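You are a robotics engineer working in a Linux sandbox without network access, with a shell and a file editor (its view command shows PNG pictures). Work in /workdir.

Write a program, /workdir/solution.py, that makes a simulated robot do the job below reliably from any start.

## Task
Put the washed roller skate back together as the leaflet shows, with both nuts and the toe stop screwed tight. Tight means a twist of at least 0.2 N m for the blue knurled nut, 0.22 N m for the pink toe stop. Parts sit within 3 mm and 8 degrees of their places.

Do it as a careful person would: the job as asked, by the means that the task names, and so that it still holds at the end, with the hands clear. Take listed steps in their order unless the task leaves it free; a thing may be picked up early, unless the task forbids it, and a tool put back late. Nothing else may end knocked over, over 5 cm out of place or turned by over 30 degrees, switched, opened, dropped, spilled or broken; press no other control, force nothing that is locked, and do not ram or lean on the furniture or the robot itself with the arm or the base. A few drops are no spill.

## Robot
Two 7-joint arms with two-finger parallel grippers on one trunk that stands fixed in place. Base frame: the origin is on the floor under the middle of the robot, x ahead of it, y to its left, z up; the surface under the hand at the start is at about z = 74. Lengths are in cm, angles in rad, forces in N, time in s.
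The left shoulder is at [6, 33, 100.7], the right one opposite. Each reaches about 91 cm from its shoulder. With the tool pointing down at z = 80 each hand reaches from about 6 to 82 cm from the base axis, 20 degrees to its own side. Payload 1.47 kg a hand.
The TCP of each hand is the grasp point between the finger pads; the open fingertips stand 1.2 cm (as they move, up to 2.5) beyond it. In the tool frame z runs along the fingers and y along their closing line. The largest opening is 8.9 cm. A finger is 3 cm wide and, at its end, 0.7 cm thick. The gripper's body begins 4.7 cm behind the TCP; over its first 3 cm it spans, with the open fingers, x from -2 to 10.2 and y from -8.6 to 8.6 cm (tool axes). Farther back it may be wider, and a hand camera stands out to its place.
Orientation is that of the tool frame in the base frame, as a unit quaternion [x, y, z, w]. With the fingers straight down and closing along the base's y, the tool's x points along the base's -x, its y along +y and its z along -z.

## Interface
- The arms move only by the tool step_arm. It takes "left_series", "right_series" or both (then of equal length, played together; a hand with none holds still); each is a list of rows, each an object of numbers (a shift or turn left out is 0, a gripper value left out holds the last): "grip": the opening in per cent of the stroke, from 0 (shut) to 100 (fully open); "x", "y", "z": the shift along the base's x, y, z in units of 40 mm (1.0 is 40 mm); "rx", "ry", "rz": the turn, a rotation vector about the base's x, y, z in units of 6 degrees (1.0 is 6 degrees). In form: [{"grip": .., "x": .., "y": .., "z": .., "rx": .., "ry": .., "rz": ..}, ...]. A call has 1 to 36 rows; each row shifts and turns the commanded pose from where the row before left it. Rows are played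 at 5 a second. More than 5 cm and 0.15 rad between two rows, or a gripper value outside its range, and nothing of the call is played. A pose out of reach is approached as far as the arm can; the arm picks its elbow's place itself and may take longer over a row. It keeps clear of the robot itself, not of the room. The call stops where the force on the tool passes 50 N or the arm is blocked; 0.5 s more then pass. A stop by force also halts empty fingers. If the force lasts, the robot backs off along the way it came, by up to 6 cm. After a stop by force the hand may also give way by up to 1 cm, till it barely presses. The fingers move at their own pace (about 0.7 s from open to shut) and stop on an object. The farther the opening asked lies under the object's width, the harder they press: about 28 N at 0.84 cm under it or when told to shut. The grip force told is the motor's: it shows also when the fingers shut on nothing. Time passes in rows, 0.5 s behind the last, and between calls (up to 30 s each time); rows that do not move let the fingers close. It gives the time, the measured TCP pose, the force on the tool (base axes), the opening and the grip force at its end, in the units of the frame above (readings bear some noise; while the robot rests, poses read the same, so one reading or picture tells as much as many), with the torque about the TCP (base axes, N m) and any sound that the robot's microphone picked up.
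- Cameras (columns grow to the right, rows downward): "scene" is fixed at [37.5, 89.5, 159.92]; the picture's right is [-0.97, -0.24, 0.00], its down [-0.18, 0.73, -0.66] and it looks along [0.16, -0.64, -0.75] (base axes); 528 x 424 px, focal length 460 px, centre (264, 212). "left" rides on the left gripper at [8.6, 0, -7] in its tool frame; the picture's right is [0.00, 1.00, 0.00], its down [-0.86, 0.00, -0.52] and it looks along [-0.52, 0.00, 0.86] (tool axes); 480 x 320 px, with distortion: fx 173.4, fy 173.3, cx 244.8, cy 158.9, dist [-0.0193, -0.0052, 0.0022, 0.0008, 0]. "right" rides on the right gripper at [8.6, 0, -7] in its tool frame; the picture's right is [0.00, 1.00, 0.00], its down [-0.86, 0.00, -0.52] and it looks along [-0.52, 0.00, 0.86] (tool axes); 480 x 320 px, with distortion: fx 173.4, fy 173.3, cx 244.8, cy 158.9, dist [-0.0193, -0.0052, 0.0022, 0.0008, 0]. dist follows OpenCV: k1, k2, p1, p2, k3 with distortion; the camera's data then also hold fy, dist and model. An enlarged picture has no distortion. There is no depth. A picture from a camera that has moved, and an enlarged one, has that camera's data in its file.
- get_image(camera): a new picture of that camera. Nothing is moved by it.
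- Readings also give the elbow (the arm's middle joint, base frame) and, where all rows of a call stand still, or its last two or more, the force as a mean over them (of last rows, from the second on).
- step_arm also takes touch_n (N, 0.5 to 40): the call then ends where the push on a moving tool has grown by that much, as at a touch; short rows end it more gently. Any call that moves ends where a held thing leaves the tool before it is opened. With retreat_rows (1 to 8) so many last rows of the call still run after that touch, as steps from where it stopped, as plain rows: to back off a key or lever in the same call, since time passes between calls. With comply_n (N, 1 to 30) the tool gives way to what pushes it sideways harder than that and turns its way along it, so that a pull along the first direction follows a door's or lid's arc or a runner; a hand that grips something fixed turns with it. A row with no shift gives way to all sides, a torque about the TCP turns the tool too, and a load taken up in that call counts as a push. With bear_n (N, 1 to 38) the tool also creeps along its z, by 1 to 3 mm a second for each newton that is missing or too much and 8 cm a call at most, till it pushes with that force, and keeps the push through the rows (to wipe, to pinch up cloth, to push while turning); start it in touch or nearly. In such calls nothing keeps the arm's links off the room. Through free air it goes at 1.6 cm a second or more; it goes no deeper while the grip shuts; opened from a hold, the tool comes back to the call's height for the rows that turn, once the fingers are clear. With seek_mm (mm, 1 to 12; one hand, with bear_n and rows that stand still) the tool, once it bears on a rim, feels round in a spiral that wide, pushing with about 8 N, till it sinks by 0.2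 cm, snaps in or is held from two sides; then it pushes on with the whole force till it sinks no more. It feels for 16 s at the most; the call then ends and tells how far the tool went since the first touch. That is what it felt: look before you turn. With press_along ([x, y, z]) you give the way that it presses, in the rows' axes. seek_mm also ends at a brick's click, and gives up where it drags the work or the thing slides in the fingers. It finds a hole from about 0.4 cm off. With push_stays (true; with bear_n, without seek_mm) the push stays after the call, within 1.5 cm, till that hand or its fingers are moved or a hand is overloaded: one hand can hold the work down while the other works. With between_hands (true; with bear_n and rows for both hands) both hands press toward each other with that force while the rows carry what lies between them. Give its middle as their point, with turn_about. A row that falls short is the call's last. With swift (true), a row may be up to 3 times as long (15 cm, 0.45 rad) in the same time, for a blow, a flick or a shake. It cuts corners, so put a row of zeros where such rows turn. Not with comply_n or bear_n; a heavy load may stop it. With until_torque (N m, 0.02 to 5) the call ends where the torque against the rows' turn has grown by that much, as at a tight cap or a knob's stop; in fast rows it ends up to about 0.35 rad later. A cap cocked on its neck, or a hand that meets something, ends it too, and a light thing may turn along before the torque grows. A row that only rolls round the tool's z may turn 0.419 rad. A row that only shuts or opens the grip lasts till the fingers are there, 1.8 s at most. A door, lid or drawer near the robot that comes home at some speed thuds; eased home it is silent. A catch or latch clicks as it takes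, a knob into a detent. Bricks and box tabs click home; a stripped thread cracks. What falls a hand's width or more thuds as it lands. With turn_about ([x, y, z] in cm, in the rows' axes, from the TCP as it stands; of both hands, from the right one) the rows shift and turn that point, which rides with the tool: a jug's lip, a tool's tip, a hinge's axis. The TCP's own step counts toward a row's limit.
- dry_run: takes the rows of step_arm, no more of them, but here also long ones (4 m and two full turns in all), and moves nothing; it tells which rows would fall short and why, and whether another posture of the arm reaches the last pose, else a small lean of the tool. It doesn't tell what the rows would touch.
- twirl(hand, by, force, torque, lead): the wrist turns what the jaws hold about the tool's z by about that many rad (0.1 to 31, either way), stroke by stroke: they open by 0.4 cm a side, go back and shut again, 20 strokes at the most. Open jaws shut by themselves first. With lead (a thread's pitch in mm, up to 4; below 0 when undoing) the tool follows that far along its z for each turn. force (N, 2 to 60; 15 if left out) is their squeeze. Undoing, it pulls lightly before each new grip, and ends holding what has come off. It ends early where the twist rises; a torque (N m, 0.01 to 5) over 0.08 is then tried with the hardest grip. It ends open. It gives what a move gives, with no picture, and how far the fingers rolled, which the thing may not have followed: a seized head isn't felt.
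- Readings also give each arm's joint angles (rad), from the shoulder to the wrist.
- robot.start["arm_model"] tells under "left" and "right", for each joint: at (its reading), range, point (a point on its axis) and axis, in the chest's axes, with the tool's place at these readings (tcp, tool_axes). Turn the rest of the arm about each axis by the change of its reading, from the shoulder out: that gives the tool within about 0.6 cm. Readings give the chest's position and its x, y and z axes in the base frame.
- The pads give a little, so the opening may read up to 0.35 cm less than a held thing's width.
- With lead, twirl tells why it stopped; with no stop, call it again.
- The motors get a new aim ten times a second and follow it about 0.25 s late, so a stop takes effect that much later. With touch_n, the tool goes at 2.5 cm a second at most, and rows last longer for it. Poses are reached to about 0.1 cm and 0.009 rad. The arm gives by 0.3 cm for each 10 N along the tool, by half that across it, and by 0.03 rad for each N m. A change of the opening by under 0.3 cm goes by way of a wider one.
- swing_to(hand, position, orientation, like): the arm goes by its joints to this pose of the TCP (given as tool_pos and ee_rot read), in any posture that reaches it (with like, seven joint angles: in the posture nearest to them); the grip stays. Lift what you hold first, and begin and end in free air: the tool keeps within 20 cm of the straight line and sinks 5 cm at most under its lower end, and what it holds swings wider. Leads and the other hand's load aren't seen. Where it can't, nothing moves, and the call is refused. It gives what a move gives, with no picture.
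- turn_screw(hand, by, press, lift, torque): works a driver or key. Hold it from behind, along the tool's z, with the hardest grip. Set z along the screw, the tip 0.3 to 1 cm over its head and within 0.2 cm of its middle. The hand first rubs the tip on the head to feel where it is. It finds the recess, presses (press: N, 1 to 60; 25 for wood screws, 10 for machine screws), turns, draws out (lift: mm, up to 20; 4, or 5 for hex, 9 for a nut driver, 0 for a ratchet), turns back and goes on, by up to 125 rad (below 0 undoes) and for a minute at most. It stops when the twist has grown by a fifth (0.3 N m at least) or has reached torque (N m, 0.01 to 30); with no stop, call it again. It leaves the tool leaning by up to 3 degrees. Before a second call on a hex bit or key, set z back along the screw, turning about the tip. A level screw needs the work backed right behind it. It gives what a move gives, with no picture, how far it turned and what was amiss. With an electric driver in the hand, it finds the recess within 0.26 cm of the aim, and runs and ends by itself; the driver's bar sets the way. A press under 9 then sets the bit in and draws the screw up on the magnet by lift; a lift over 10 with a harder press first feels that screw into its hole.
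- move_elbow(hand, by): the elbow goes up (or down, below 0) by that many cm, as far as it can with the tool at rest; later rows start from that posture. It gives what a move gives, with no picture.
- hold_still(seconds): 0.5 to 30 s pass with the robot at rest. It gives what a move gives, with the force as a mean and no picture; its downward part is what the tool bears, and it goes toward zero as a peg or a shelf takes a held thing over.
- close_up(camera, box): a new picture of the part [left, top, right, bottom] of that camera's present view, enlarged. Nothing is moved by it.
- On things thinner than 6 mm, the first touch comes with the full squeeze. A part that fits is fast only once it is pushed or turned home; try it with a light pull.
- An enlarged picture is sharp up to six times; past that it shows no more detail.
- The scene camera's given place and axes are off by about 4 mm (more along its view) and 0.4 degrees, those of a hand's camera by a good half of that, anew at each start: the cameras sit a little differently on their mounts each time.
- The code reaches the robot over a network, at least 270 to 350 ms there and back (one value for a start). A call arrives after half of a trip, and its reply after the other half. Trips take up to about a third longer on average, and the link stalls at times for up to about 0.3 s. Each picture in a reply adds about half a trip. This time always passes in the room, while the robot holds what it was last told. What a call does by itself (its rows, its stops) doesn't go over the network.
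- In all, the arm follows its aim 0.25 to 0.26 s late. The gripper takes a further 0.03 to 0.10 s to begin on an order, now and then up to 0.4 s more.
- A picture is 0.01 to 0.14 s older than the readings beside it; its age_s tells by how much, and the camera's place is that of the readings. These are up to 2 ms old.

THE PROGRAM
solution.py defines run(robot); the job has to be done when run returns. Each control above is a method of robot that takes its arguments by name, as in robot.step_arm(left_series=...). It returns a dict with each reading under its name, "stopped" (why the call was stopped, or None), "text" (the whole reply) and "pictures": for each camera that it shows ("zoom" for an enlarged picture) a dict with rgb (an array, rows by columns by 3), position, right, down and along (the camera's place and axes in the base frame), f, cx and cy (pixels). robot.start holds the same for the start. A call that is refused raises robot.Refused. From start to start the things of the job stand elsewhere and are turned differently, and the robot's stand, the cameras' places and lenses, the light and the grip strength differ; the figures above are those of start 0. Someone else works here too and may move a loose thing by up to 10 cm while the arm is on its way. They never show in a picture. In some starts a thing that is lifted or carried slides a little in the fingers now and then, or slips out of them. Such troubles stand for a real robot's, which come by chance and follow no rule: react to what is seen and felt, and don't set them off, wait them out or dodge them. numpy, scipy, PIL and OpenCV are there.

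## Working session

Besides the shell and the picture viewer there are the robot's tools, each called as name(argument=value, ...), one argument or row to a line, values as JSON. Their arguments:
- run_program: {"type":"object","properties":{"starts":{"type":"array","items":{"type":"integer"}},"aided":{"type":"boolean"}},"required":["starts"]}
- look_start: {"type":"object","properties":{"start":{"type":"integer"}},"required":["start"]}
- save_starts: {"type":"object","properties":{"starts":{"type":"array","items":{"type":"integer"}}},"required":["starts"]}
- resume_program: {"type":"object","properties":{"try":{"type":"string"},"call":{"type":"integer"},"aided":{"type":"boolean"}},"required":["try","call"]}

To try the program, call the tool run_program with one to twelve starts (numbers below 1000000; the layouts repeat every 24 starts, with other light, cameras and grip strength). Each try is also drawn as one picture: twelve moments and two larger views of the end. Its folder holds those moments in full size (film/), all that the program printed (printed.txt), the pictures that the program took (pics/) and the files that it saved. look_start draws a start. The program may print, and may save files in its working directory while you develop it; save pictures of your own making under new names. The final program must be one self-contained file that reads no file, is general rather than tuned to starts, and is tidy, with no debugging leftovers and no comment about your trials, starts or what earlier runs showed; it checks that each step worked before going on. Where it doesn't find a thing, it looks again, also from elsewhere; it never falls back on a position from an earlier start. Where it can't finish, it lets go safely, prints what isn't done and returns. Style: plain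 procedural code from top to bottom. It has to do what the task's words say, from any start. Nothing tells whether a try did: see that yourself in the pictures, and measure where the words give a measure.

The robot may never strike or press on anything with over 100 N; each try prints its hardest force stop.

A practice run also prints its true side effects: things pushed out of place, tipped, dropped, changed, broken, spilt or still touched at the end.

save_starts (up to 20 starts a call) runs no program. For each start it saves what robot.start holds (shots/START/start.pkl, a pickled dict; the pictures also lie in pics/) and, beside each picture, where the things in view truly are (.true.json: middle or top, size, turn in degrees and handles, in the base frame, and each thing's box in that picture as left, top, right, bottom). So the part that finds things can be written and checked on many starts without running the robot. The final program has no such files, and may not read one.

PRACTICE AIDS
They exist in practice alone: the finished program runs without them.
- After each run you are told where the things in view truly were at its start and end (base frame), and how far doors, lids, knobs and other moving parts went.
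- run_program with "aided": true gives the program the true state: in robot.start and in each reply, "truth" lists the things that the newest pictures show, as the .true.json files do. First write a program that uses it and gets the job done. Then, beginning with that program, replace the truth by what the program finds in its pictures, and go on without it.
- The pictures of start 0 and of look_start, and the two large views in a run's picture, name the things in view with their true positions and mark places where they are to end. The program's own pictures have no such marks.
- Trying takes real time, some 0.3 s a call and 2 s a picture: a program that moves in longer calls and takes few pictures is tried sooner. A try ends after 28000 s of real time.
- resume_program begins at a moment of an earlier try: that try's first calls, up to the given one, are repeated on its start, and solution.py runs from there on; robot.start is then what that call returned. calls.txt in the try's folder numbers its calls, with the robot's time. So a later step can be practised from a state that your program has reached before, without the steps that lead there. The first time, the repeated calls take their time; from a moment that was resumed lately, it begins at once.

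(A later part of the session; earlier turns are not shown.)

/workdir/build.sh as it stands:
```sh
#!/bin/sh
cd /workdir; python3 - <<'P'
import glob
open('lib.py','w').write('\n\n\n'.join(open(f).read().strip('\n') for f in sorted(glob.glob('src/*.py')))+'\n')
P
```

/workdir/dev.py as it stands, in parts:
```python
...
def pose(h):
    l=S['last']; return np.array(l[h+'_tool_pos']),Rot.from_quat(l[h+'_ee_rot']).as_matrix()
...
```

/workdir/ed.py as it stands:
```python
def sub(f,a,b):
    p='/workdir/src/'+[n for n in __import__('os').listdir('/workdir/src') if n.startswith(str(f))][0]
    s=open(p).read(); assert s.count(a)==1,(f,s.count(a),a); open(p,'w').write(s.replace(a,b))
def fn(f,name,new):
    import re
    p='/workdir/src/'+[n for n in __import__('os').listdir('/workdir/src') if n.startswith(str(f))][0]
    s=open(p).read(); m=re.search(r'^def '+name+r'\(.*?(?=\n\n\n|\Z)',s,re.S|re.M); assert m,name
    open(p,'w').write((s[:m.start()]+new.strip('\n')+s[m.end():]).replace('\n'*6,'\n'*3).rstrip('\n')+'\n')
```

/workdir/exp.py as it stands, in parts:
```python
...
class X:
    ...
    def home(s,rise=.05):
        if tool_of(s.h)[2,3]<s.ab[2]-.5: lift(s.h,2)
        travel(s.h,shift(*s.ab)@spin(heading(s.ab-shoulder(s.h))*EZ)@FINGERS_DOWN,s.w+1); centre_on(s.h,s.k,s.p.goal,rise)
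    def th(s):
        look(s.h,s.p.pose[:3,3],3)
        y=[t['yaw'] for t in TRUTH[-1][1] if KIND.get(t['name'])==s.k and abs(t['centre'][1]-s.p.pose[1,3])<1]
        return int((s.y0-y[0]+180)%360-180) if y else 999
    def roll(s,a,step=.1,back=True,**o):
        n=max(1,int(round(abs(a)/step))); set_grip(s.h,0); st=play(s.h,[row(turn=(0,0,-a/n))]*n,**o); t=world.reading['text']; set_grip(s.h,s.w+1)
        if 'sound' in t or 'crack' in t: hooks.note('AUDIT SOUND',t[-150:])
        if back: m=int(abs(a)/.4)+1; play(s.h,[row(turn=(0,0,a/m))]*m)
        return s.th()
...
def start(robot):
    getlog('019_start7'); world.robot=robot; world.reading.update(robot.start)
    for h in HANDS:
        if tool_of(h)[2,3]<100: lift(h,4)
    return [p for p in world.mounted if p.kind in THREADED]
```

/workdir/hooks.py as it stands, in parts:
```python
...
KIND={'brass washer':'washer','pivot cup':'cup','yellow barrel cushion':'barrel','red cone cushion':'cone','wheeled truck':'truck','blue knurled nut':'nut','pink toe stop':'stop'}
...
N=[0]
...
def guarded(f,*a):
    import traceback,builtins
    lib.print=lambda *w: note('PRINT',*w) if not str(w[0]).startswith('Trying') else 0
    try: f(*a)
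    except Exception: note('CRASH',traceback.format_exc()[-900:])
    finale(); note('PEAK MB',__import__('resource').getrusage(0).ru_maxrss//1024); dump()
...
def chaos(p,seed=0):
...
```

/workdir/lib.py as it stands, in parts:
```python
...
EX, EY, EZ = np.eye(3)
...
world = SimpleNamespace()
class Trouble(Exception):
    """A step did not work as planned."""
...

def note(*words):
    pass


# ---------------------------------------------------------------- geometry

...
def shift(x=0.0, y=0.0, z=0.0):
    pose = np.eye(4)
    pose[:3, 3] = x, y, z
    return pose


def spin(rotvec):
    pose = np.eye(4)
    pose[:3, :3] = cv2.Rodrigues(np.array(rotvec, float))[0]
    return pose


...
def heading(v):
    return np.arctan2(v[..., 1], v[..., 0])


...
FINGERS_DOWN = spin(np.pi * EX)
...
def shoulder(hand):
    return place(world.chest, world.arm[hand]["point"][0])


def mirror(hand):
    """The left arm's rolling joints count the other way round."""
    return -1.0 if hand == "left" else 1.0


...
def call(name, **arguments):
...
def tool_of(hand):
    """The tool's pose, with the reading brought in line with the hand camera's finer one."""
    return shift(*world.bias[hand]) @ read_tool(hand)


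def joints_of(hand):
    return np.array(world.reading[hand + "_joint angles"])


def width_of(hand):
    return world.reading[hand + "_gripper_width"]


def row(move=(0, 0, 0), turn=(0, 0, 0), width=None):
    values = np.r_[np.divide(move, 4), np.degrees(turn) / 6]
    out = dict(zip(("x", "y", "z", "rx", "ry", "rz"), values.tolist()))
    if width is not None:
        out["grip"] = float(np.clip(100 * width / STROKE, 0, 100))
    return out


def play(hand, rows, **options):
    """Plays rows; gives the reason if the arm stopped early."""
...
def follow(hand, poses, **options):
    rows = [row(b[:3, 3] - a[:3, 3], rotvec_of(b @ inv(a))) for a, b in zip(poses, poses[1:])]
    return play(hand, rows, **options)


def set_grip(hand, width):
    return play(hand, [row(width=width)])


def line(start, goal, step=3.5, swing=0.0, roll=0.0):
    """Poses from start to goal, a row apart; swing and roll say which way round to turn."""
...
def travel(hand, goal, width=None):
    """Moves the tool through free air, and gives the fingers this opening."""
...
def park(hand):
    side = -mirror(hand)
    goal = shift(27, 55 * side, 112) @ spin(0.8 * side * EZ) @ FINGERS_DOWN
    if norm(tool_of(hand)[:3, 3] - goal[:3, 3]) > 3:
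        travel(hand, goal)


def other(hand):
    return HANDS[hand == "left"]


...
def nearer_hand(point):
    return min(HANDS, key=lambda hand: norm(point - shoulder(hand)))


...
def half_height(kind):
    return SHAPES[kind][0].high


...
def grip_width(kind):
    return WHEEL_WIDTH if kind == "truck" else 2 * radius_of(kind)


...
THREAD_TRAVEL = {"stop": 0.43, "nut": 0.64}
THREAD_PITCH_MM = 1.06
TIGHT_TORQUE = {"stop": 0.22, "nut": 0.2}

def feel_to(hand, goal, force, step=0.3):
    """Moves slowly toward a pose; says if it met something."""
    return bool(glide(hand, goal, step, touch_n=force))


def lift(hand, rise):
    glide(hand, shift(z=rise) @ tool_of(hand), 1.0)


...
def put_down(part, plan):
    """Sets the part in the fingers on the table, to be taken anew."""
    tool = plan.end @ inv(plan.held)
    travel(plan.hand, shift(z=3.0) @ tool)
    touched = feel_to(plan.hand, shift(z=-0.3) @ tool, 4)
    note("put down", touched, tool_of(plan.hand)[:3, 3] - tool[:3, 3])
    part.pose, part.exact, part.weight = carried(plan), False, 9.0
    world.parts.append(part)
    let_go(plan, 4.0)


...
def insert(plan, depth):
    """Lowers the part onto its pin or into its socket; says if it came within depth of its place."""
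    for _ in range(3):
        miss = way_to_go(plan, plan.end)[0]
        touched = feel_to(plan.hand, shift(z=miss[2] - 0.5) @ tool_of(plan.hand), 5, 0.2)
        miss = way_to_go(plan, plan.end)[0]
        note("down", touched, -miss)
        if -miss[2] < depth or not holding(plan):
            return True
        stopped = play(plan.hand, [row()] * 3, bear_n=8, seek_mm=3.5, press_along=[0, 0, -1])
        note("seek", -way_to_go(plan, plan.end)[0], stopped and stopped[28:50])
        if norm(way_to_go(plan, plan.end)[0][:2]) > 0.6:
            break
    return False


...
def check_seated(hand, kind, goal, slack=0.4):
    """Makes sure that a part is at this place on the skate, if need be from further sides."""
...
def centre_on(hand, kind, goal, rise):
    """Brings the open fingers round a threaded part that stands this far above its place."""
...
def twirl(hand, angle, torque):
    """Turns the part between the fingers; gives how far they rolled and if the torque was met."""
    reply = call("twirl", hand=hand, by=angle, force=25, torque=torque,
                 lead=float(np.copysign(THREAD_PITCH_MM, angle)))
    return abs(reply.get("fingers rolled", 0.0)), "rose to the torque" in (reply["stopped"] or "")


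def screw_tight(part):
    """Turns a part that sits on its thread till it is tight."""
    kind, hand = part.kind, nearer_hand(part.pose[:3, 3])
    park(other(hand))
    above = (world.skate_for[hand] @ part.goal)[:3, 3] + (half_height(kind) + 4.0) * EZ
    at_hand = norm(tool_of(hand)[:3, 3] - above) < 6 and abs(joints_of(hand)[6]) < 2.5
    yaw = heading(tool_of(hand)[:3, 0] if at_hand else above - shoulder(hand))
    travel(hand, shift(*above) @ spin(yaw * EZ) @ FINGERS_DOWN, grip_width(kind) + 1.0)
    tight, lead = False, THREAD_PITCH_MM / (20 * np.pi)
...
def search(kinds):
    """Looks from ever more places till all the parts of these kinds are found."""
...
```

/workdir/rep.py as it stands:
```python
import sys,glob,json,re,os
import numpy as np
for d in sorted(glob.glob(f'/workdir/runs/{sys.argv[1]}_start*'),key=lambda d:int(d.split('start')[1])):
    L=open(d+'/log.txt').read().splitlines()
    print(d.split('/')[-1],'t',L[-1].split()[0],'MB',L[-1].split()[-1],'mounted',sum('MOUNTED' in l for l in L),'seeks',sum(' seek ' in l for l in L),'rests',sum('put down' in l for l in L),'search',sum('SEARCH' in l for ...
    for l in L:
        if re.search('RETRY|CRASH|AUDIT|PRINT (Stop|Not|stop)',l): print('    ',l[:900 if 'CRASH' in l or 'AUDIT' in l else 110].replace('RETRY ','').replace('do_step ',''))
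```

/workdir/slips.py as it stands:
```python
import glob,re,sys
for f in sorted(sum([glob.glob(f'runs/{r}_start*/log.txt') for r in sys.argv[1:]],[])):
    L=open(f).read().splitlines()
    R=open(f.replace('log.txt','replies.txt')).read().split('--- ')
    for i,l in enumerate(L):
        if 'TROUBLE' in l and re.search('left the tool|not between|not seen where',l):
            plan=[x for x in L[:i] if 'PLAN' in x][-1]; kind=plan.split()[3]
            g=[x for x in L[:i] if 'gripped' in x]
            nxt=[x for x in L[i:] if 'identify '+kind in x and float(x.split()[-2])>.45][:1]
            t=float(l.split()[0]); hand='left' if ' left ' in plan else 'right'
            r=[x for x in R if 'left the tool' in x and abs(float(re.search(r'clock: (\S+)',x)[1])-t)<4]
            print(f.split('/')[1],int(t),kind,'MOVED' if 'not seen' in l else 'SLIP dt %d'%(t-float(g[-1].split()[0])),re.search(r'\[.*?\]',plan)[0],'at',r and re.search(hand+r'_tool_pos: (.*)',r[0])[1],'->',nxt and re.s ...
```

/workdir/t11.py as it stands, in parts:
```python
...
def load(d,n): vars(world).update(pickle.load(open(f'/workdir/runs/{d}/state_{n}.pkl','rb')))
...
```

resume_program(
  try="019_start7",
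  call=578,
  aided=true,
)

```text
start 7: the program ran to its end; ended at 1866 s after 228 calls; force stops 0; side effects: none; picture: runs/021_start7/film.png
truly, at the start (base frame, cm): brass washer middle [49.0, -11.3, 76.0], turned -96.0 degrees; brass washer middle [48.4, -17.4, 76.0], turned -96.0 degrees; brass washer middle [47.8, -23.6, 76.0], turned -96.0 degrees; brass washer middle [47.2, -29.8, 76.0], turned -96.0 degrees; brass washer middle [56.5, -12.0, 76.0], turned -96.0 degrees; pivot cup middle [77.4, -6.7, 74.9], turned -164.0 degrees; yellow barrel cushion middle [64.8, -31.8, 75.6], turned 14.0 degrees; red cone cushion middle [53.8, -43.8, 74.5], turned 136.0 degrees; wheeled truck middle [64.4, 48.6, 76.6], turned -128.0 degrees; yellow barrel cushion middle [81.0, -26.4, 74.6], turned -83.0 degrees; red cone cushion middle [76.0, -1.7, 74.5], turned -59.0 degrees; wheeled truck middle [76.4, 11.1, 76.6], turned -163.0 degrees; blue knurled nut middle [54.6, -32.8, 75.9], turned -100.0 degrees; blue knurled nut middle [42.2, -16.1, 75.2], turned 90.0 degrees; pink toe stop middle [75.8, -22.2, 75.4], turned 90.0 degrees; parts board middle [55.6, -21.2, 75.1], turned -96.0 degrees
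truly, at the end (base frame, cm): brass washer middle [63.0, 10.0, 89.1], turned -65.0 degrees; brass washer middle [63.0, -0.3, 89.1], turned -66.0 degrees; brass washer middle [63.0, -0.2, 92.5], turned -127.0 degrees; brass washer middle [63.0, 10.0, 92.5], turned -20.0 degrees; brass washer middle [62.9, -7.8, 89.1], turned -171.0 degrees; yellow barrel cushion middle [63.0, -0.2, 89.9], turned 29.0 degrees; red cone cushion middle [63.0, 10.0, 91.7], turned -120.0 degrees; wheeled truck middle [63.1, -2.1, 92.2], turned -89.0 degrees; pivot cup middle [63.1, -3.8, 89.0], turned 158.0 degrees; yellow barrel cushion middle [63.0, 10.0, 89.9], turned -30.0 degrees; red cone cushion middle [63.0, -0.3, 91.7], turned -132.0 degrees; wheeled truck middle [62.9, 11.8, 92.2], turned 92.0 degrees; blue knurled nut middle [63.0, 9.9, 93.6], turned -144.0 degrees; blue knurled nut middle [63.0, -0.3, 93.6], turned 3.0 degrees; pink toe stop middle [63.0, -7.8, 90.7], turned 105.0 degrees; parts board middle [55.6, -21.2, 75.1], turned -96.0 degrees
```

```bash
cd /workdir; grep -E "AUDIT|CRASH" runs/021_start7/log.txt | sed 's/0\././g'
```

```text
1584 #20 AUDIT pad nut -5:.03/6 -5:.03/6 -5:.03/6 -5:.03/7 -5:.03/6 -5:.03/6 -5:.03/7 -5:.03/7 -5:.03/6 -5:.04/6 -5:.03/7 -5:.03/8 -5:.04/8 -5:.03/7 -5:.03/7 -5:.02/8 -5:.02/8
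1635 #31 AUDIT fast 20 21 22 22 23 24
1675 #37 AUDIT slow 19 22 24 26
1715 #46 AUDIT deep fast 63 96 106 115
1750 #51 AUDIT twirl 72 ingers rolled: 3.002 strokes: 3
1768 #52 AUDIT twirl 72 ingers rolled: 3.002 strokes: 3
1856 #75 AUDIT pad stop -8:.04/6 -7:.06/5 -6:.06/5 -6:.06/5 -6:.07/5 -5:.06/5 -4:.05/5 -4:.06/5 -4:.06/4 -3:.06/4 -3:.05/5 -3:.06/5 -3:.06/5 -3:.06/4 -2:.06/5 -2:.07/5 -2:.05/4 -1:.05/4 -1:.05/4
```

```bash
cd /workdir && grep -v -E "^(---|clock|left_|right_|chest|$)" runs/021_start7/replies.txt | sed 's/[0-9.]\+/N/g' | sort | uniq -c | cut -c1-150; cat >> exp.py <<'E'
def curve(x,step,n):
    set_grip(x.h,0); out=[]
    for i in range(n):
        play(x.h,[row(turn=(0,0,-np.radians(step)/2))]*2); q=[world.reading[x.h+'_wrist_torque'][2]]
        for _ in range(5): lib.call('hold_still',seconds=.5); q.append(world.reading[x.h+'_wrist_torque'][2])
        out.append('%+d:%.2f(%.2f)'%(x.th(),np.mean(q),np.std(q)))
    hooks.note('AUDIT curve',x.k,tool_of(x.h)[2,3]-x.p.pose[2,3],width_of(x.h),np.array(world.reading[x.h+'_mean force']),*out); set_grip(x.h,x.w+1); play(x.h,[row(turn=(0,0,np.radians(step)))]*n)
E
cat > solution.py <<'E'
import sys; sys.path.insert(0,'/workdir')
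from exp import *
def go(robot):
    P=start(robot); N=hooks.note
    x=X(P[2],19,-.4); curve(x,8,13)
    for rise in (-.3,-.2,-.1):
        x.home(-.4); x.roll(-np.radians(x.th()-10)); x.home(rise); N('AUDIT depth',tool_of(x.h)[2,3]-x.p.pose[2,3],x.th(),[x.roll(.8,.2) for _ in range(3)])
    lift(x.h,4); x=X(P[0],16,-.9); curve(x,6,12)
def run(robot): guarded(go,robot)
E
python3 -c "import solution"
```

```text
      2 fingers rolled: N
    113 left joints allow a turn about the tool's z of: [N, -N]
     32 right joints allow a turn about the tool's z of: [N, -N]
      1 stopped in row N (left hand): the force on the tool changed by as much as was asked; the commanded pose now lies on the row's line, as far alo
      1 stopped in row N (right hand): the force on the tool changed by as much as was asked; the commanded pose now lies on the row's line, as far al
      2 strokes: N
```

resume_program(
  try="019_start7",
  call=578,
  aided=true,
)

```text
start 7: the program ran to its end; ended at 1879 s after 295 calls; force stops 0; side effects: skate truck0 is still touched; picture: runs/022_start7/film.png
truly, at the start (base frame, cm): brass washer middle [49.0, -11.3, 76.0], turned -96.0 degrees; brass washer middle [48.4, -17.4, 76.0], turned -96.0 degrees; brass washer middle [47.8, -23.6, 76.0], turned -96.0 degrees; brass washer middle [47.2, -29.8, 76.0], turned -96.0 degrees; brass washer middle [56.5, -12.0, 76.0], turned -96.0 degrees; pivot cup middle [77.4, -6.7, 74.9], turned -164.0 degrees; yellow barrel cushion middle [64.8, -31.8, 75.6], turned 14.0 degrees; red cone cushion middle [53.8, -43.8, 74.5], turned 136.0 degrees; wheeled truck middle [64.4, 48.6, 76.6], turned -128.0 degrees; yellow barrel cushion middle [81.0, -26.4, 74.6], turned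 -83.0 degrees; red cone cushion middle [76.0, -1.7, 74.5], turned -59.0 degrees; wheeled truck middle [76.4, 11.1, 76.6], turned -163.0 degrees; blue knurled nut middle [54.6, -32.8, 75.9], turned -100.0 degrees; blue knurled nut middle [42.2, -16.1, 75.2], turned 90.0 degrees; pink toe stop middle [75.8, -22.2, 75.4], turned 90.0 degrees; parts board middle [55.6, -21.2, 75.1], turned -96.0 degrees
truly, at the end (base frame, cm): brass washer middle [63.0, 10.0, 89.1], turned -66.0 degrees; brass washer middle [63.0, -0.2, 89.1], turned -67.0 degrees; brass washer middle [63.0, -0.2, 92.5], turned -128.0 degrees; brass washer middle [63.1, 10.0, 92.5], turned -18.0 degrees; brass washer middle [62.9, -7.8, 89.1], turned -171.0 degrees; yellow barrel cushion middle [63.0, -0.2, 89.9], turned 28.0 degrees; red cone cushion middle [63.0, 10.0, 91.7], turned -119.0 degrees; wheeled truck middle [63.0, -2.1, 92.2], turned -91.0 degrees; yellow barrel cushion middle [63.0, 10.0, 89.9], turned -31.0 degrees; red cone cushion middle [63.0, -0.3, 91.7], turned -133.0 degrees; wheeled truck middle [62.9, 11.8, 92.2], turned 92.0 degrees; blue knurled nut middle [63.0, 9.9, 93.6], turned -112.0 degrees; blue knurled nut middle [63.0, -0.3, 93.6], turned 3.0 degrees; pink toe stop middle [63.0, -7.8, 90.7], turned 76.0 degrees; parts board middle [55.6, -21.2, 75.1], turned -96.0 degrees; leaflet middle [96.0, 1.8, 87.3], turned -94.0 degrees
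```

```bash
cd /workdir; grep -E "AUDIT|CRASH" runs/022_start7/log.txt | sed 's/0\././g';  grep -v -E "^(---|clock|left_|right_|chest|$)" runs/022_start7/replies.txt | sed 's/[0-9.]\+/N/g' | sort | uniq -c | cut -c1-150
```

```text
1631 #15 AUDIT curve nut 2.36 2.44 [.03 -.31 2.71] +22:.05(.04) +30:.07(.04) +38:.08(.03) +46:.06(.03) +53:.07(.03) +60:.09(.03) +60:.04(.06) +60:-.05(.08) +60:-.06(.06) +60:.25(.06) +60:.08(.09) +61:.11(.04) +61:-.03(.03)
1675 #25 AUDIT depth 2.35 43 58 67 67
1713 #35 AUDIT depth 2.50 40 40 40 41
1750 #45 AUDIT depth 2.53 40 40 40 40
1873 #61 AUDIT curve stop 1.53 3.70 [-4.65 .13 .39] +16:.09(.15) +19:.30(.21) +24:.38(.22) +27:.28(.21) +27:.28(.16) +27:.06(.21) +27:.09(.18) +27:-.06(.18) +27:.06(.21) +27:.35(.17) +28:.28(.13) +28:.12(.15)
     88 left joints allow a turn about the tool's z of: [N, -N]
     19 right joints allow a turn about the tool's z of: [N, -N]
```

```bash
cd /workdir && cat > t13.py <<'E'
from hooks import *
import re
def rows(d,t0,t1,h='left'):
    for x in open(f'runs/{d}/replies.txt').read().split('--- ')[1:]:
        g=lambda k:(re.search(k+r': (.*)',x) or [0,'0'])[1]
        t=float(g('clock'))
        if t0<=t<=t1 and x.startswith('step_arm') and float(g(h+'_grip_force'))>5:
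            q=json.loads(g(h+'_ee_rot')); R=Rotation.from_quat(q).as_matrix()
            print(t,'z',json.loads(g(h+'_tool_pos'))[2],'yhead',round(np.degrees(heading(R[:,1]))),g(h+'_contact_force'),g(h+'_wrist_torque'),g(h+'_gripper_width'))
rows('022_start7',1500,1676); print(); rows('021_start7',1676,1716)
for d,rng in (('022_start7',range(2,17,2)),('021_start7',range(40,48))):
  D=pickle.load(open(f'runs/{d}/data.pkl','rb'))
  for n,T in D['truth']:
    if n in rng: print(n,[(KIND[t['name']][0],t['yaw'],t['tilt'],*t['foot_top_z']) for t in T if t['name'] in KIND and 8<t['centre'][1]<12.5 and t['centre'][2]>92])
E
python3 t13.py | tr -d "'," | sed 's/0\././g'
```

```text
152.7 z 95.89 yhead -112 [-.6 .9 1.8] [-.07 -.01 .06] 2.4
1522.0 z 95.88 yhead -120 [-.3 -.2 1.8] [.06 .0 .15] 2.44
153.6 z 95.87 yhead -128 [.8 .6 3.2] [.05 .02 .15] 2.44
1539.2 z 95.87 yhead -136 [1.5 -.3 3.1] [.01 .02 .14] 2.44
1547.7 z 95.86 yhead -144 [-.7 .4 6.7] [.08 -.04 .11] 2.44
1556.2 z 95.85 yhead -151 [-.1 -.4 2.0] [.0 -.02 .1] 2.44
1564.7 z 95.83 yhead -159 [-1.6 1.6 8.7] [.09 .04 .15] 2.46
1573.2 z 95.82 yhead -168 [-1.2 -.3 .0] [-.01 -.11 .12] 2.46
1581.9 z 95.81 yhead -176 [.6 -.4 .2] [.0 .06 .11] 2.46
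159.4 z 95.8 yhead 176 [-.3 -.3 -.4] [-.04 .03 .06] 2.4
1598.9 z 95.81 yhead 169 [1.9 1.2 -.7] [-.04 -.04 .35] 2.43
1607.5 z 95.79 yhead 160 [-.4 -.6 .5] [-.04 -.03 .26] 2.5
1616.0 z 95.8 yhead 152 [-.4 -2.4 .9] [-.02 .01 .19] 2.5
1624.6 z 95.86 yhead 144 [-1.7 -1.4 3.1] [-.05 .04 -.07] 2.44
1644.1 z 95.89 yhead -112 [-.3 1.1 3.5] [.12 -.06 -.06] 2.38
1646.9 z 95.83 yhead -61 [3.3 -.7 1.9] [.13 -.2 -.13] 2.36
1657.8 z 95.88 yhead -112 [-.6 -.7 .0] [.1 -.01 -.04] 2.47
1659.6 z 95.86 yhead -157 [-.4 -1.0 .5] [-.02 -.07 .27] 2.47
1664.0 z 95.89 yhead -112 [-.2 -.5 .7] [.15 -.03 .04] 2.34
1665.7 z 95.88 yhead -157 [.4 -.6 .7] [-.02 .04 .22] 2.34
167.2 z 95.89 yhead -112 [.2 .7 -.9] [-.13 .06 -.03] 2.44
1671.9 z 95.9 yhead -157 [-.5 .5 .4] [-.03 .03 .17] 2.38

1677.7 z 96.16 yhead -112 [.1 1.5 -.5] [-.09 -.01 -.02] 2.43
1679.2 z 96.17 yhead -96 [.7 -.5 -.6] [.03 .01 -.19] 2.5
1691.0 z 95.9 yhead -112 [-.4 .8 5.3] [.02 .09 .01] 2.39
1692.2 z 95.85 yhead -158 [.5 -1.1 1.5] [-.04 .04 .25] 2.39
1697.8 z 95.91 yhead -112 [-.4 -.2 5.1] [.02 -.04 -.15] 2.43
1699.1 z 95.84 yhead -157 [-.6 .6 4.3] [.11 .01 .28] 2.43
1704.0 z 95.89 yhead -112 [-1.3 .6 6.2] [.08 .0 .01] 2.44
1705.3 z 95.84 yhead -158 [.8 -.2 4.2] [.01 -.1 -.03] 2.44
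171.2 z 95.87 yhead -112 [.3 .2 3.9] [.11 .01 -.02] 2.49
1711.5 z 95.83 yhead -158 [-2.5 3.5 5.1] [.04 .07 .03] 2.49
2 [(w -18.0 0 92.2 92.7) (t 91.0 0 88.9 95.4) (n -91.0 0 92.7 94.5)]
4 [(w -2.0 0 92.2 92.7) (t 89.0 0 88.9 95.4) (n -102.0 0 92.7 94.5)]
6 [(w -22.0 0 92.2 92.7) (t 88.0 0 88.9 95.4) (n -118.0 0 92.7 94.5)]
8 [(w -24.0 0 92.2 92.7) (t 86.0 0 89.0 95.4) (n -132.0 0 92.7 94.5)]
10 [(w -24.0 0 92.2 92.7) (t 86.0 0 89.0 95.4) (n -132.0 0 92.7 94.5)]
12 [(w -24.0 0 92.2 92.7) (t 86.0 0 89.0 95.4) (n -132.0 0 92.7 94.5)]
14 [(w -24.0 0 92.2 92.7) (t 86.0 0 88.9 95.4) (n -133.0 0 92.7 94.5)]
16 [(w -24.0 0 92.2 92.7) (t 86.0 0 89.0 95.4) (n -133.0 0 92.7 94.5)]
40 [(w -26.0 0 92.2 92.7) (t 87.0 0 89.0 95.4) (n -97.0 0 92.7 94.5)]
41 [(w -26.0 0 92.2 92.7) (t 86.0 0 88.9 95.4) (n -97.0 0 92.7 94.5)]
42 [(w -26.0 0 92.2 92.7) (t 86.0 0 88.9 95.4) (n -97.0 0 92.7 94.5)]
43 [(w -26.0 0 92.2 92.7) (t 87.0 0 88.9 95.4) (n -135.0 0 92.7 94.5)]
44 [(w -26.0 0 92.2 92.7) (t 87.0 0 88.9 95.4) (n -168.0 0 92.6 94.4)]
45 [(w -26.0 0 92.2 92.7) (t 87.0 0 88.9 95.4) (n -178.0 0 92.6 94.4)]
46 [(w -26.0 0 92.2 92.6) (t 87.0 0 88.9 95.4) (n 173.0 0 92.6 94.4)]
47 [(w -26.0 0 92.2 92.6) (t 87.0 0 88.9 95.4) (n 173.0 0 92.6 94.4)]
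```

```bash
cd /workdir && cat > t13.py <<'E'
from hooks import *
import re
R=open('runs/020_start7/replies.txt').read().split('--- ')[1:]
L=[l for l in open('runs/020_start7/log.txt') if 'AUDIT' in l and 'until' not in l]
th=[(l.split()[3],int(x.split(':')[0])+(19 if 'nut' in l else 16)) for l in L for x in l.split()[5:]]
k=0; out=[]
for i,x in enumerate(R[:-1]):
    if x.startswith('step_arm') and R[i+1].startswith('hold'):
        h='left' if th[k][0]=='nut' else 'right'
        q=[json.loads(re.search(h+r'_wrist_torque: (.*)',y)[1])[2] for y in R[i:i+8]]
        if th[k][1]>-4: print(th[k],' '.join('%3d'%(100*v) for v in q))
        k+=1
E
python3 t13.py | tr -d "'(),"
```

```text
nut 18 -10   5   3  -4   3  -5  -5  -6
nut 16 -20  -7   3  -1   1 -10   5  -3
nut 12 -14  -3  -1   1   4  -4  -6  -3
nut 7 -12  -4  -1  -1  -5  -1  -1  -4
nut 3 -10   0  -1  -8   0  -7  -2   0
nut -1  -8  -4  -2  -6  -1  -2  -5  -4
nut -2   9   6   2  -3   2   4   5   1
nut 0   7   4   4   4   4   5   4   3
nut 3  13   5   5   7   6   5   2   6
nut 5  14   6   9   7   7   5   4   4
nut 8  16   6   2   8   7   2   6   8
nut 10  13  11   6   8   6   7   2   6
nut 13  16   8  13   4   1  12   9  10
nut 16  17   9   5  11   7   5   6   9
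nut 18  34  10   7  10  14   9  10  11
nut 19  22  10  10  13  12  15   8  13
nut 21  30   7   7   7  13   7   9   6
nut 22  15  11  10  11  10  10   4   8
nut 22  19  14  10  14   6  15   3   9
nut 23  17  13   5  10  11   1   5   2
nut 23  19  13   8   8   0  12   0   6
nut 23  20   6  -4  -1   2  -2  -8   0
nut 23  15  11   9   5  -8  -1   4  -2
nut 23  12   4   2   2  -3   1  -2  -3
nut 23   3   2  -3  -7   2  -1   0  -3
nut 22  -2  -8  -6  -4   3  -5  -7  -5
stop 12 -33  -5 -17  -3   0 -12 -10 -10
stop 7 -23  -9  -1  -2  -1   1  -3 -10
stop 3 -11 -13  -5  -5  -6  -4  -5  -7
stop -1 -11  -9  -5  -5  -6  -3  -5  -1
stop -2   8   7   6   3   3   3   1   2
stop 0   9   6   5   3   1   0   1   0
stop 3  17   8   5   4   3   8   0   0
stop 3  11   5   4   2   3   1   2  -5
stop 6  16  14   7   6   1   8   5   6
stop 9  22  12  11  10   7  10  10   6
stop 11  24  10   5   0   4  12   5  -3
stop 14  45  27   5  22   1  13   0  -6
stop 16  49  22  -3  18 -12  -5 -15  20
stop 18  36  31 -11  -1  -3 -11 -16  14
stop 21  65  10   6  38  -2  25  30  20
stop 23  74  21  33   6  28  38  45  31
stop 25  78  15  53  44  25   3  -1  39
stop 27  67  41  46  36  20  21  14  21
stop 27  60  54  22   3  38  -4  28  -1
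stop 27  60  24   3   0  13  20  26   3
stop 28  51  28  10   2  22  23  14  -8
```

```bash
cd /workdir; cat > solution.py <<'E'
import sys; sys.path.insert(0,'/workdir')
from exp import *
def go(robot):
    P=start(robot); N=hooks.note
    def series(x,name,a,step,n,**o):
        t=world.reading['clock']; m=int(a/.8)+1; play(x.h,[row(turn=(0,0,a/2/m))]*m); r=[x.th()]+[x.roll(a,step,**o) for _ in range(n)]; play(x.h,[row(turn=(0,0,-a/2/m))]*m)
        N('AUDIT',name,a,step,r,'s',world.reading['clock']-t,'z',tool_of(x.h)[2,3]-x.p.pose[2,3],[t['yaw'] for t in TRUTH[-1][1] if 'wheeled' in t['name']])
    x=X(P[2],19,0); series(x,'a',2.4,.1,6)
    x.roll(-.6);x.roll(-.3); x.home(0); series(x,'c',3.6,.3,6)
    lift(x.h,4); x=X(P[1],21,0); series(x,'b',1.4,.04,6)
    x.roll(-.6);x.roll(-.3); x.home(0); series(x,'d',3.6,.15,6)
def run(robot): guarded(go,robot)
E
python3 -c "import solution"
```

```text
(no output)
```

resume_program(
  try="019_start7",
  call=578,
  aided=true,
)

```text
start 7: the program ran to its end; ended at 1857 s after 180 calls; force stops 0; side effects: none; picture: runs/023_start7/film.png
truly, at the start (base frame, cm): brass washer middle [49.0, -11.3, 76.0], turned -96.0 degrees; brass washer middle [48.4, -17.4, 76.0], turned -96.0 degrees; brass washer middle [47.8, -23.6, 76.0], turned -96.0 degrees; brass washer middle [47.2, -29.8, 76.0], turned -96.0 degrees; brass washer middle [56.5, -12.0, 76.0], turned -96.0 degrees; pivot cup middle [77.4, -6.7, 74.9], turned -164.0 degrees; yellow barrel cushion middle [64.8, -31.8, 75.6], turned 14.0 degrees; red cone cushion middle [53.8, -43.8, 74.5], turned 136.0 degrees; wheeled truck middle [64.4, 48.6, 76.6], turned -128.0 degrees; yellow barrel cushion middle [81.0, -26.4, 74.6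], turned -83.0 degrees; red cone cushion middle [76.0, -1.7, 74.5], turned -59.0 degrees; wheeled truck middle [76.4, 11.1, 76.6], turned -163.0 degrees; blue knurled nut middle [54.6, -32.8, 75.9], turned -100.0 degrees; blue knurled nut middle [42.2, -16.1, 75.2], turned 90.0 degrees; pink toe stop middle [75.8, -22.2, 75.4], turned 90.0 degrees; parts board middle [55.6, -21.2, 75.1], turned -96.0 degrees
truly, at the end (base frame, cm): brass washer middle [63.1, 9.9, 89.1], turned -67.0 degrees; brass washer middle [63.0, -0.3, 89.1], turned -68.0 degrees; brass washer middle [63.0, -0.2, 92.5], turned -140.0 degrees; brass washer middle [63.1, 9.9, 92.5], turned -28.0 degrees; brass washer middle [62.9, -7.8, 89.1], turned -171.0 degrees; pivot cup middle [63.1, 13.5, 89.1], turned -126.0 degrees; yellow barrel cushion middle [63.0, -0.2, 89.9], turned 25.0 degrees; red cone cushion middle [63.1, 9.9, 91.7], turned -127.0 degrees; wheeled truck middle [62.9, -2.1, 92.2], turned -95.0 degrees; yellow barrel cushion middle [63.0, 9.9, 89.9], turned -35.0 degrees; red cone cushion middle [63.0, -0.3, 91.7], turned -141.0 degrees; wheeled truck middle [63.1, 11.7, 92.2], turned 86.0 degrees; blue knurled nut middle [63.0, 9.9, 93.6], turned -105.0 degrees; blue knurled nut middle [63.0, -0.3, 93.6], turned -16.0 degrees; pink toe stop middle [63.0, -7.8, 90.7], turned 88.0 degrees; parts board middle [55.6, -21.2, 75.1], turned -96.0 degrees
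```

```bash
cd /workdir; grep -E "AUDIT|CRASH" runs/023_start7/log.txt | sed 's/0\././g'; grep -m3 -B30 "joints allow" runs/023_start7/replies.txt | grep -E "allow|left_joint"
```

```text
1590 #10 AUDIT a 2.40 .10 19 21 24 26 28 30 31 s 7.50 z 2.64 -89.00 86.00
1668 #21 AUDIT c 3.60 .30 29 30 31 32 32 33 33 s 6.20 z 2.62 -89.00 86.00
1764 #31 AUDIT b 1.40 .04 21 25 28 31 33 34 36 s 8.80 z 2.69 -95.00 86.00
1857 #42 AUDIT d 3.60 .15 34 35 36 37 38 39 40 s 75.20 z 2.59 -95.00 86.00
left_joint angles: [0.244, 0.527, 0.204, 1.239, -0.105, 1.4, -0.517]
left joints allow a turn about the tool's z of: [2.793, -3.84]
left_joint angles: [0.244, 0.529, 0.204, 1.237, -0.106, 1.4, -0.517]
left joints allow a turn about the tool's z of: [2.793, -3.84]
left_joint angles: [0.3, 0.506, 0.117, 1.311, -0.056, 1.328, 0.033]
left joints allow a turn about the tool's z of: [3.316, -3.142]
```

```bash
cd /workdir && cat > e1.py <<'E'
from ed import *
sub(70,'TIGHT_TORQUE = {"stop": 0.22, "nut": 0.2}','TIGHT_TORQUE = {"stop": 0.42, "nut": 0.3}  # N m, with a reserve over what the task asks for')
fn(70,'screw_tight','''
def snug_up(hand, part):
    """Gives a seated nut slow strokes with the hardest grip, as quick ones slip on its knurl."""
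    for _ in range(5):
        tool, back = tool_of(hand), -mirror(hand) * joints_of(hand)[6] - 0.7
        follow(hand, line(tool, tool @ spin(back * EZ), roll=back))
        centre_on(hand, part.kind, part.goal, 0.05)
        set_grip(hand, 0)
        stopped = play(hand, [row(turn=-0.04 * EZ)] * 36)
        note("snug", world.reading[hand + "_wrist_torque"][2], width_of(hand), joints_of(hand)[6], stopped)
        set_grip(hand, grip_width(part.kind) + 1.0)
        if stopped:
            raise Trouble("the hand " + stopped)


def turn_home(hand, part):
    """Twirls a part down its thread till the twist says that it is tight."""
    kind, lead = part.kind, THREAD_PITCH_MM / (20 * np.pi)
    for _ in range(8):
        to_go = THREAD_TRAVEL[kind] - lead * part.turned
        centre_on(hand, kind, part.goal, max(0.15, to_go))
        # Well past the thread's end the fingers are slipping, and cannot give the whole reserve.
        rolled, tight = twirl(hand, 13.0, TIGHT_TORQUE[kind] * (1.0 if to_go > -0.15 else 0.85))
        part.turned += rolled
        note("twirl", part.turned, "rose" if tight else world.reading["stopped"], tool_of(hand)[:3, 3] - (world.skate_for[hand] @ part.goal)[:3, 3], width_of(hand))
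        if tight and lead * part.turned > THREAD_TRAVEL[kind] - 0.25:
            return
        if tight:
            # Tight so soon, it is cocked on the thread: undo it and set it on afresh.
            twirl(hand, -part.turned - 1.0, 2 * TIGHT_TORQUE[kind])
            feel_to(hand, shift(z=-0.5) @ tool_of(hand), 3, 0.2)
            set_grip(hand, grip_width(kind) + 1.0)
            part.turned = 0.0
    raise Trouble("the %s does not come tight" % kind)


def screw_tight(part):
    """Tightens a part that sits on its thread, and makes sure that it has gone down."""
    kind, hand = part.kind, nearer_hand(part.pose[:3, 3])
    park(other(hand))
    above = (world.skate_for[hand] @ part.goal)[:3, 3] + (half_height(kind) + 4.0) * EZ
    at_hand = norm(tool_of(hand)[:3, 3] - above) < 6 and abs(joints_of(hand)[6]) < 2.5
    yaw = heading(tool_of(hand)[:3, 0] if at_hand else above - shoulder(hand))
    travel(hand, shift(*above) @ spin(yaw * EZ) @ FINGERS_DOWN, grip_width(kind) + 1.0)
    try:
        turn_home(hand, part)
        if kind == "nut":
            snug_up(hand, part)
    finally:
        lift(hand, above[2] - tool_of(hand)[2, 3])
    check_seated(hand, kind, part.goal, 0.25)
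''')
E
python3 e1.py && ./build.sh; python3 slips.py 019;  awk '$1>=1175 && $1<=1240' runs/019_start22/log.txt | grep -v -E "in hand|line up|unwind|== call" | cut -c1-150 | head -14; grep -E "SEARCH|identify|inspect" runs/019_start20/log.txt | awk '$1>890 && $1<1100' | cut -c1-100
```

```text
019_start12 448 stop MOVED [88.38 -26.87 75.35] at [] -> [97.05 -22.09 75.35] 0
019_start17 1349 nut SLIP dt 1 [84.24 -5.52 74.9] at [] -> [81.29 -6.16 74.9] 0
019_start18 652 cup SLIP dt 8 [70.3 43.14 74.95] at [58.49, 17.18, 100.91] -> [74.9 32.43 74.75] 94
019_start18 824 cup MOVED [39.85 -3.87 74.78] at [] -> [50.61 -1.35 75.7] 89
019_start18 878 cup SLIP dt 7 [39.98 -3.95 74.76] at [46.64, 8.44, 90.98] -> [50.61 -1.35 75.7] 89
019_start18 1086 truck SLIP dt 6 [73.87 57.96 77.1] at [70.92, 66.67, 104.52] -> [73.99 63.32 77.09] 20
019_start18 1180 cone SLIP dt 4 [47.87 14.02 74.55] at [44.47, 15.09, 89.02] -> [43.8 15.16 75.15] 105
019_start18 1638 nut MOVED [38.83 -15.4 74.9] at [] -> [38.36 -21.42 74.9] 0
019_start19 820 truck SLIP dt 5 [42.33 20.88 77.09] at [39.35, 25.49, 104.17] -> [42.66 21.95 77.07] 19
019_start19 897 truck SLIP dt 3 [83.83 49.16 77.1] at [78.61, 51.56, 84.69] -> [83.5 49.77 77.12] 19
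019_start19 1019 cone SLIP dt 9 [81.36 -18.68 74.55] at [37.98, -1.75, 80.01] -> [43.47 -4.19 74.55] 0
019_start20 898 barrel MOVED [39.65 -3.93 74.6] at [] -> [34.55 -6.72 74.6] 0
019_start22 646 cup MOVED [69.24 26.76 74.95] at [] -> [71.44 20.05 74.95] 0
1188 #223 hover [-.01 -.03] 0.90
1190 #224 hover [.01 .01] 0.95
1194 #225 gripped [-.03 .04 .06] 0.03 23.20
1198 #225 TROUBLE the fingers missed the washer
1198 #225 RETRY do_step the fingers missed the washer
1209 #228 inspect [57.25 -28.97 76] right 1
1209 #228   identify washer 9.00 [57.29 -29.6 75.69] 25 0.83 0.45
1209 #228   identify barrel 9.00 [57.38 -29.42 75.99] 23 0.74 0.27
1209 #228 PLAN washer [57.29 -29.6 75.69] 25 right -20 [.90 -.00 2.24] 2.56 1.30 3.50 4.63 [62.99 14.92 92.46] 0
1217 #229 hover [.18 .28] 0.80
1220 #230 hover [.01 .01] 0.78
1224 #231 gripped [-.08 -.00 -.10] 2.50 27.60
920 #190 inspect [39.65 -3.93 74.6] right 2
920 #190   identify washer 9.00 [39.73 -4.1 74.2] 0 0.01 0.00
920 #190   identify barrel 9.00 [39.76 -4.32 74.6] 0 0.01 0.00
936 #193 inspect [34.62 -6.78 75.3] right 1
936 #193   identify washer 0.90 [34.55 -6.73 74.94] 0 0.71 0.10
936 #193   identify barrel 0.90 [34.55 -6.72 74.6] 0 0.87 0.82
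1031 #207 inspect [41.68 -8.22 74.86] right 1
1031 #207   identify nut 9.00 [41.8 -8.35 74.9] 0 0.87 0.82
```

```bash
cd /workdir && cat > e1.py <<'E'
from ed import *
sub(70,'''    touched = feel_to(plan.hand, shift(z=-0.3) @ tool, 4)
    note("put down", touched,''','''    feel_to(plan.hand, shift(z=-0.3) @ tool, 4)
    note("put down", bool(world.reading["stopped"]),''')
sub(70,'touched = feel_to(plan.hand, shift(z=miss[2]','feel_to(plan.hand, shift(z=miss[2]')
sub(70,'note("down", touched,','note("down", bool(world.reading["stopped"]),')
sub(70,'stopped = play(plan.hand, [row()] * 3','play(plan.hand, [row()] * 3')
sub(70,'stopped and stopped[28:50])','str(world.reading["stopped"])[28:50])')
E
python3 e1.py && ./build.sh && cat > final.py <<'E'
"""lib.py -> solution.py without the logging lines; reports unused names and long lines."""
import re,ast,subprocess,sys
subprocess.run('/workdir/build.sh')
s=open('/workdir/lib.py').read().replace('def note(*words):\n    pass\n\n\n','')
s=''.join(l for l in s.splitlines(True) if not re.match(r'\s*note\(',l) and '.marks' not in l)
t=ast.parse(s); assert 'note(' not in s and '\n\n\n\n' not in s
for w in set(re.findall(r'[A-Za-z_]\w*',' '.join(n.name if isinstance(n,(ast.FunctionDef,ast.ClassDef)) else n.id for n in ast.walk(t) if isinstance(n,(ast.FunctionDef,ast.ClassDef,ast.Name))))):
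    if len(re.findall(r'\b'+w+r'\b',s))==1 and w not in dir(__builtins__): print('once:',w)
for f in ast.walk(t):
    if isinstance(f,ast.FunctionDef):
        N=[n for n in ast.walk(f) if isinstance(n,ast.Name)]; used={n.id for n in N if isinstance(n.ctx,ast.Load)}
        u=({n.id for n in N}|{a.arg for a in f.args.args})-used-{'_'}
        if u: print('unused in',f.name,u)
print('long lines:',[i+1 for i,l in enumerate(s.splitlines()) if len(l)>100],'total',s.count('\n'))
open(sys.argv[1] if sys.argv[1:] else '/workdir/solution.py','w').write(s)
E
python3 final.py /tmp/f.py
cat > solution.py <<'E'
import sys; sys.path.insert(0,'/workdir')
import hooks, lib
def run(robot):
    hooks.chaos(.3); hooks.guarded(lib.run, robot)
E
cp solution.py chaos_solution.py; python3 - <<'E'
s=open('/workdir/rep.py').read()
s=s.replace("        if re.search(","        if '(test)' not in l and l[l.find(' ',6):]!=last and re.search(").replace("    for l in L:\n","    last=0\n    for l in L:\n").replace(".replace('do_step ',''))",".replace('do_step ','')); last=l[l.find(' ',6):]").replace("'rests',","'drops',sum('DROP' in l for l in L),'rests',")
open('/workdir/rep.py','w').write(s)
E
```

```text
unused in viewpoints {'joints'}
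long lines: [582, 705, 898, 918, 1049, 1135, 1198, 1207, 1274, 1311, 1312, 1373, 1412, 1419, 1455, 1459, 1480, 1481, 1534, 1616, 1644, 1666, 1889, 1901] total 1999
```

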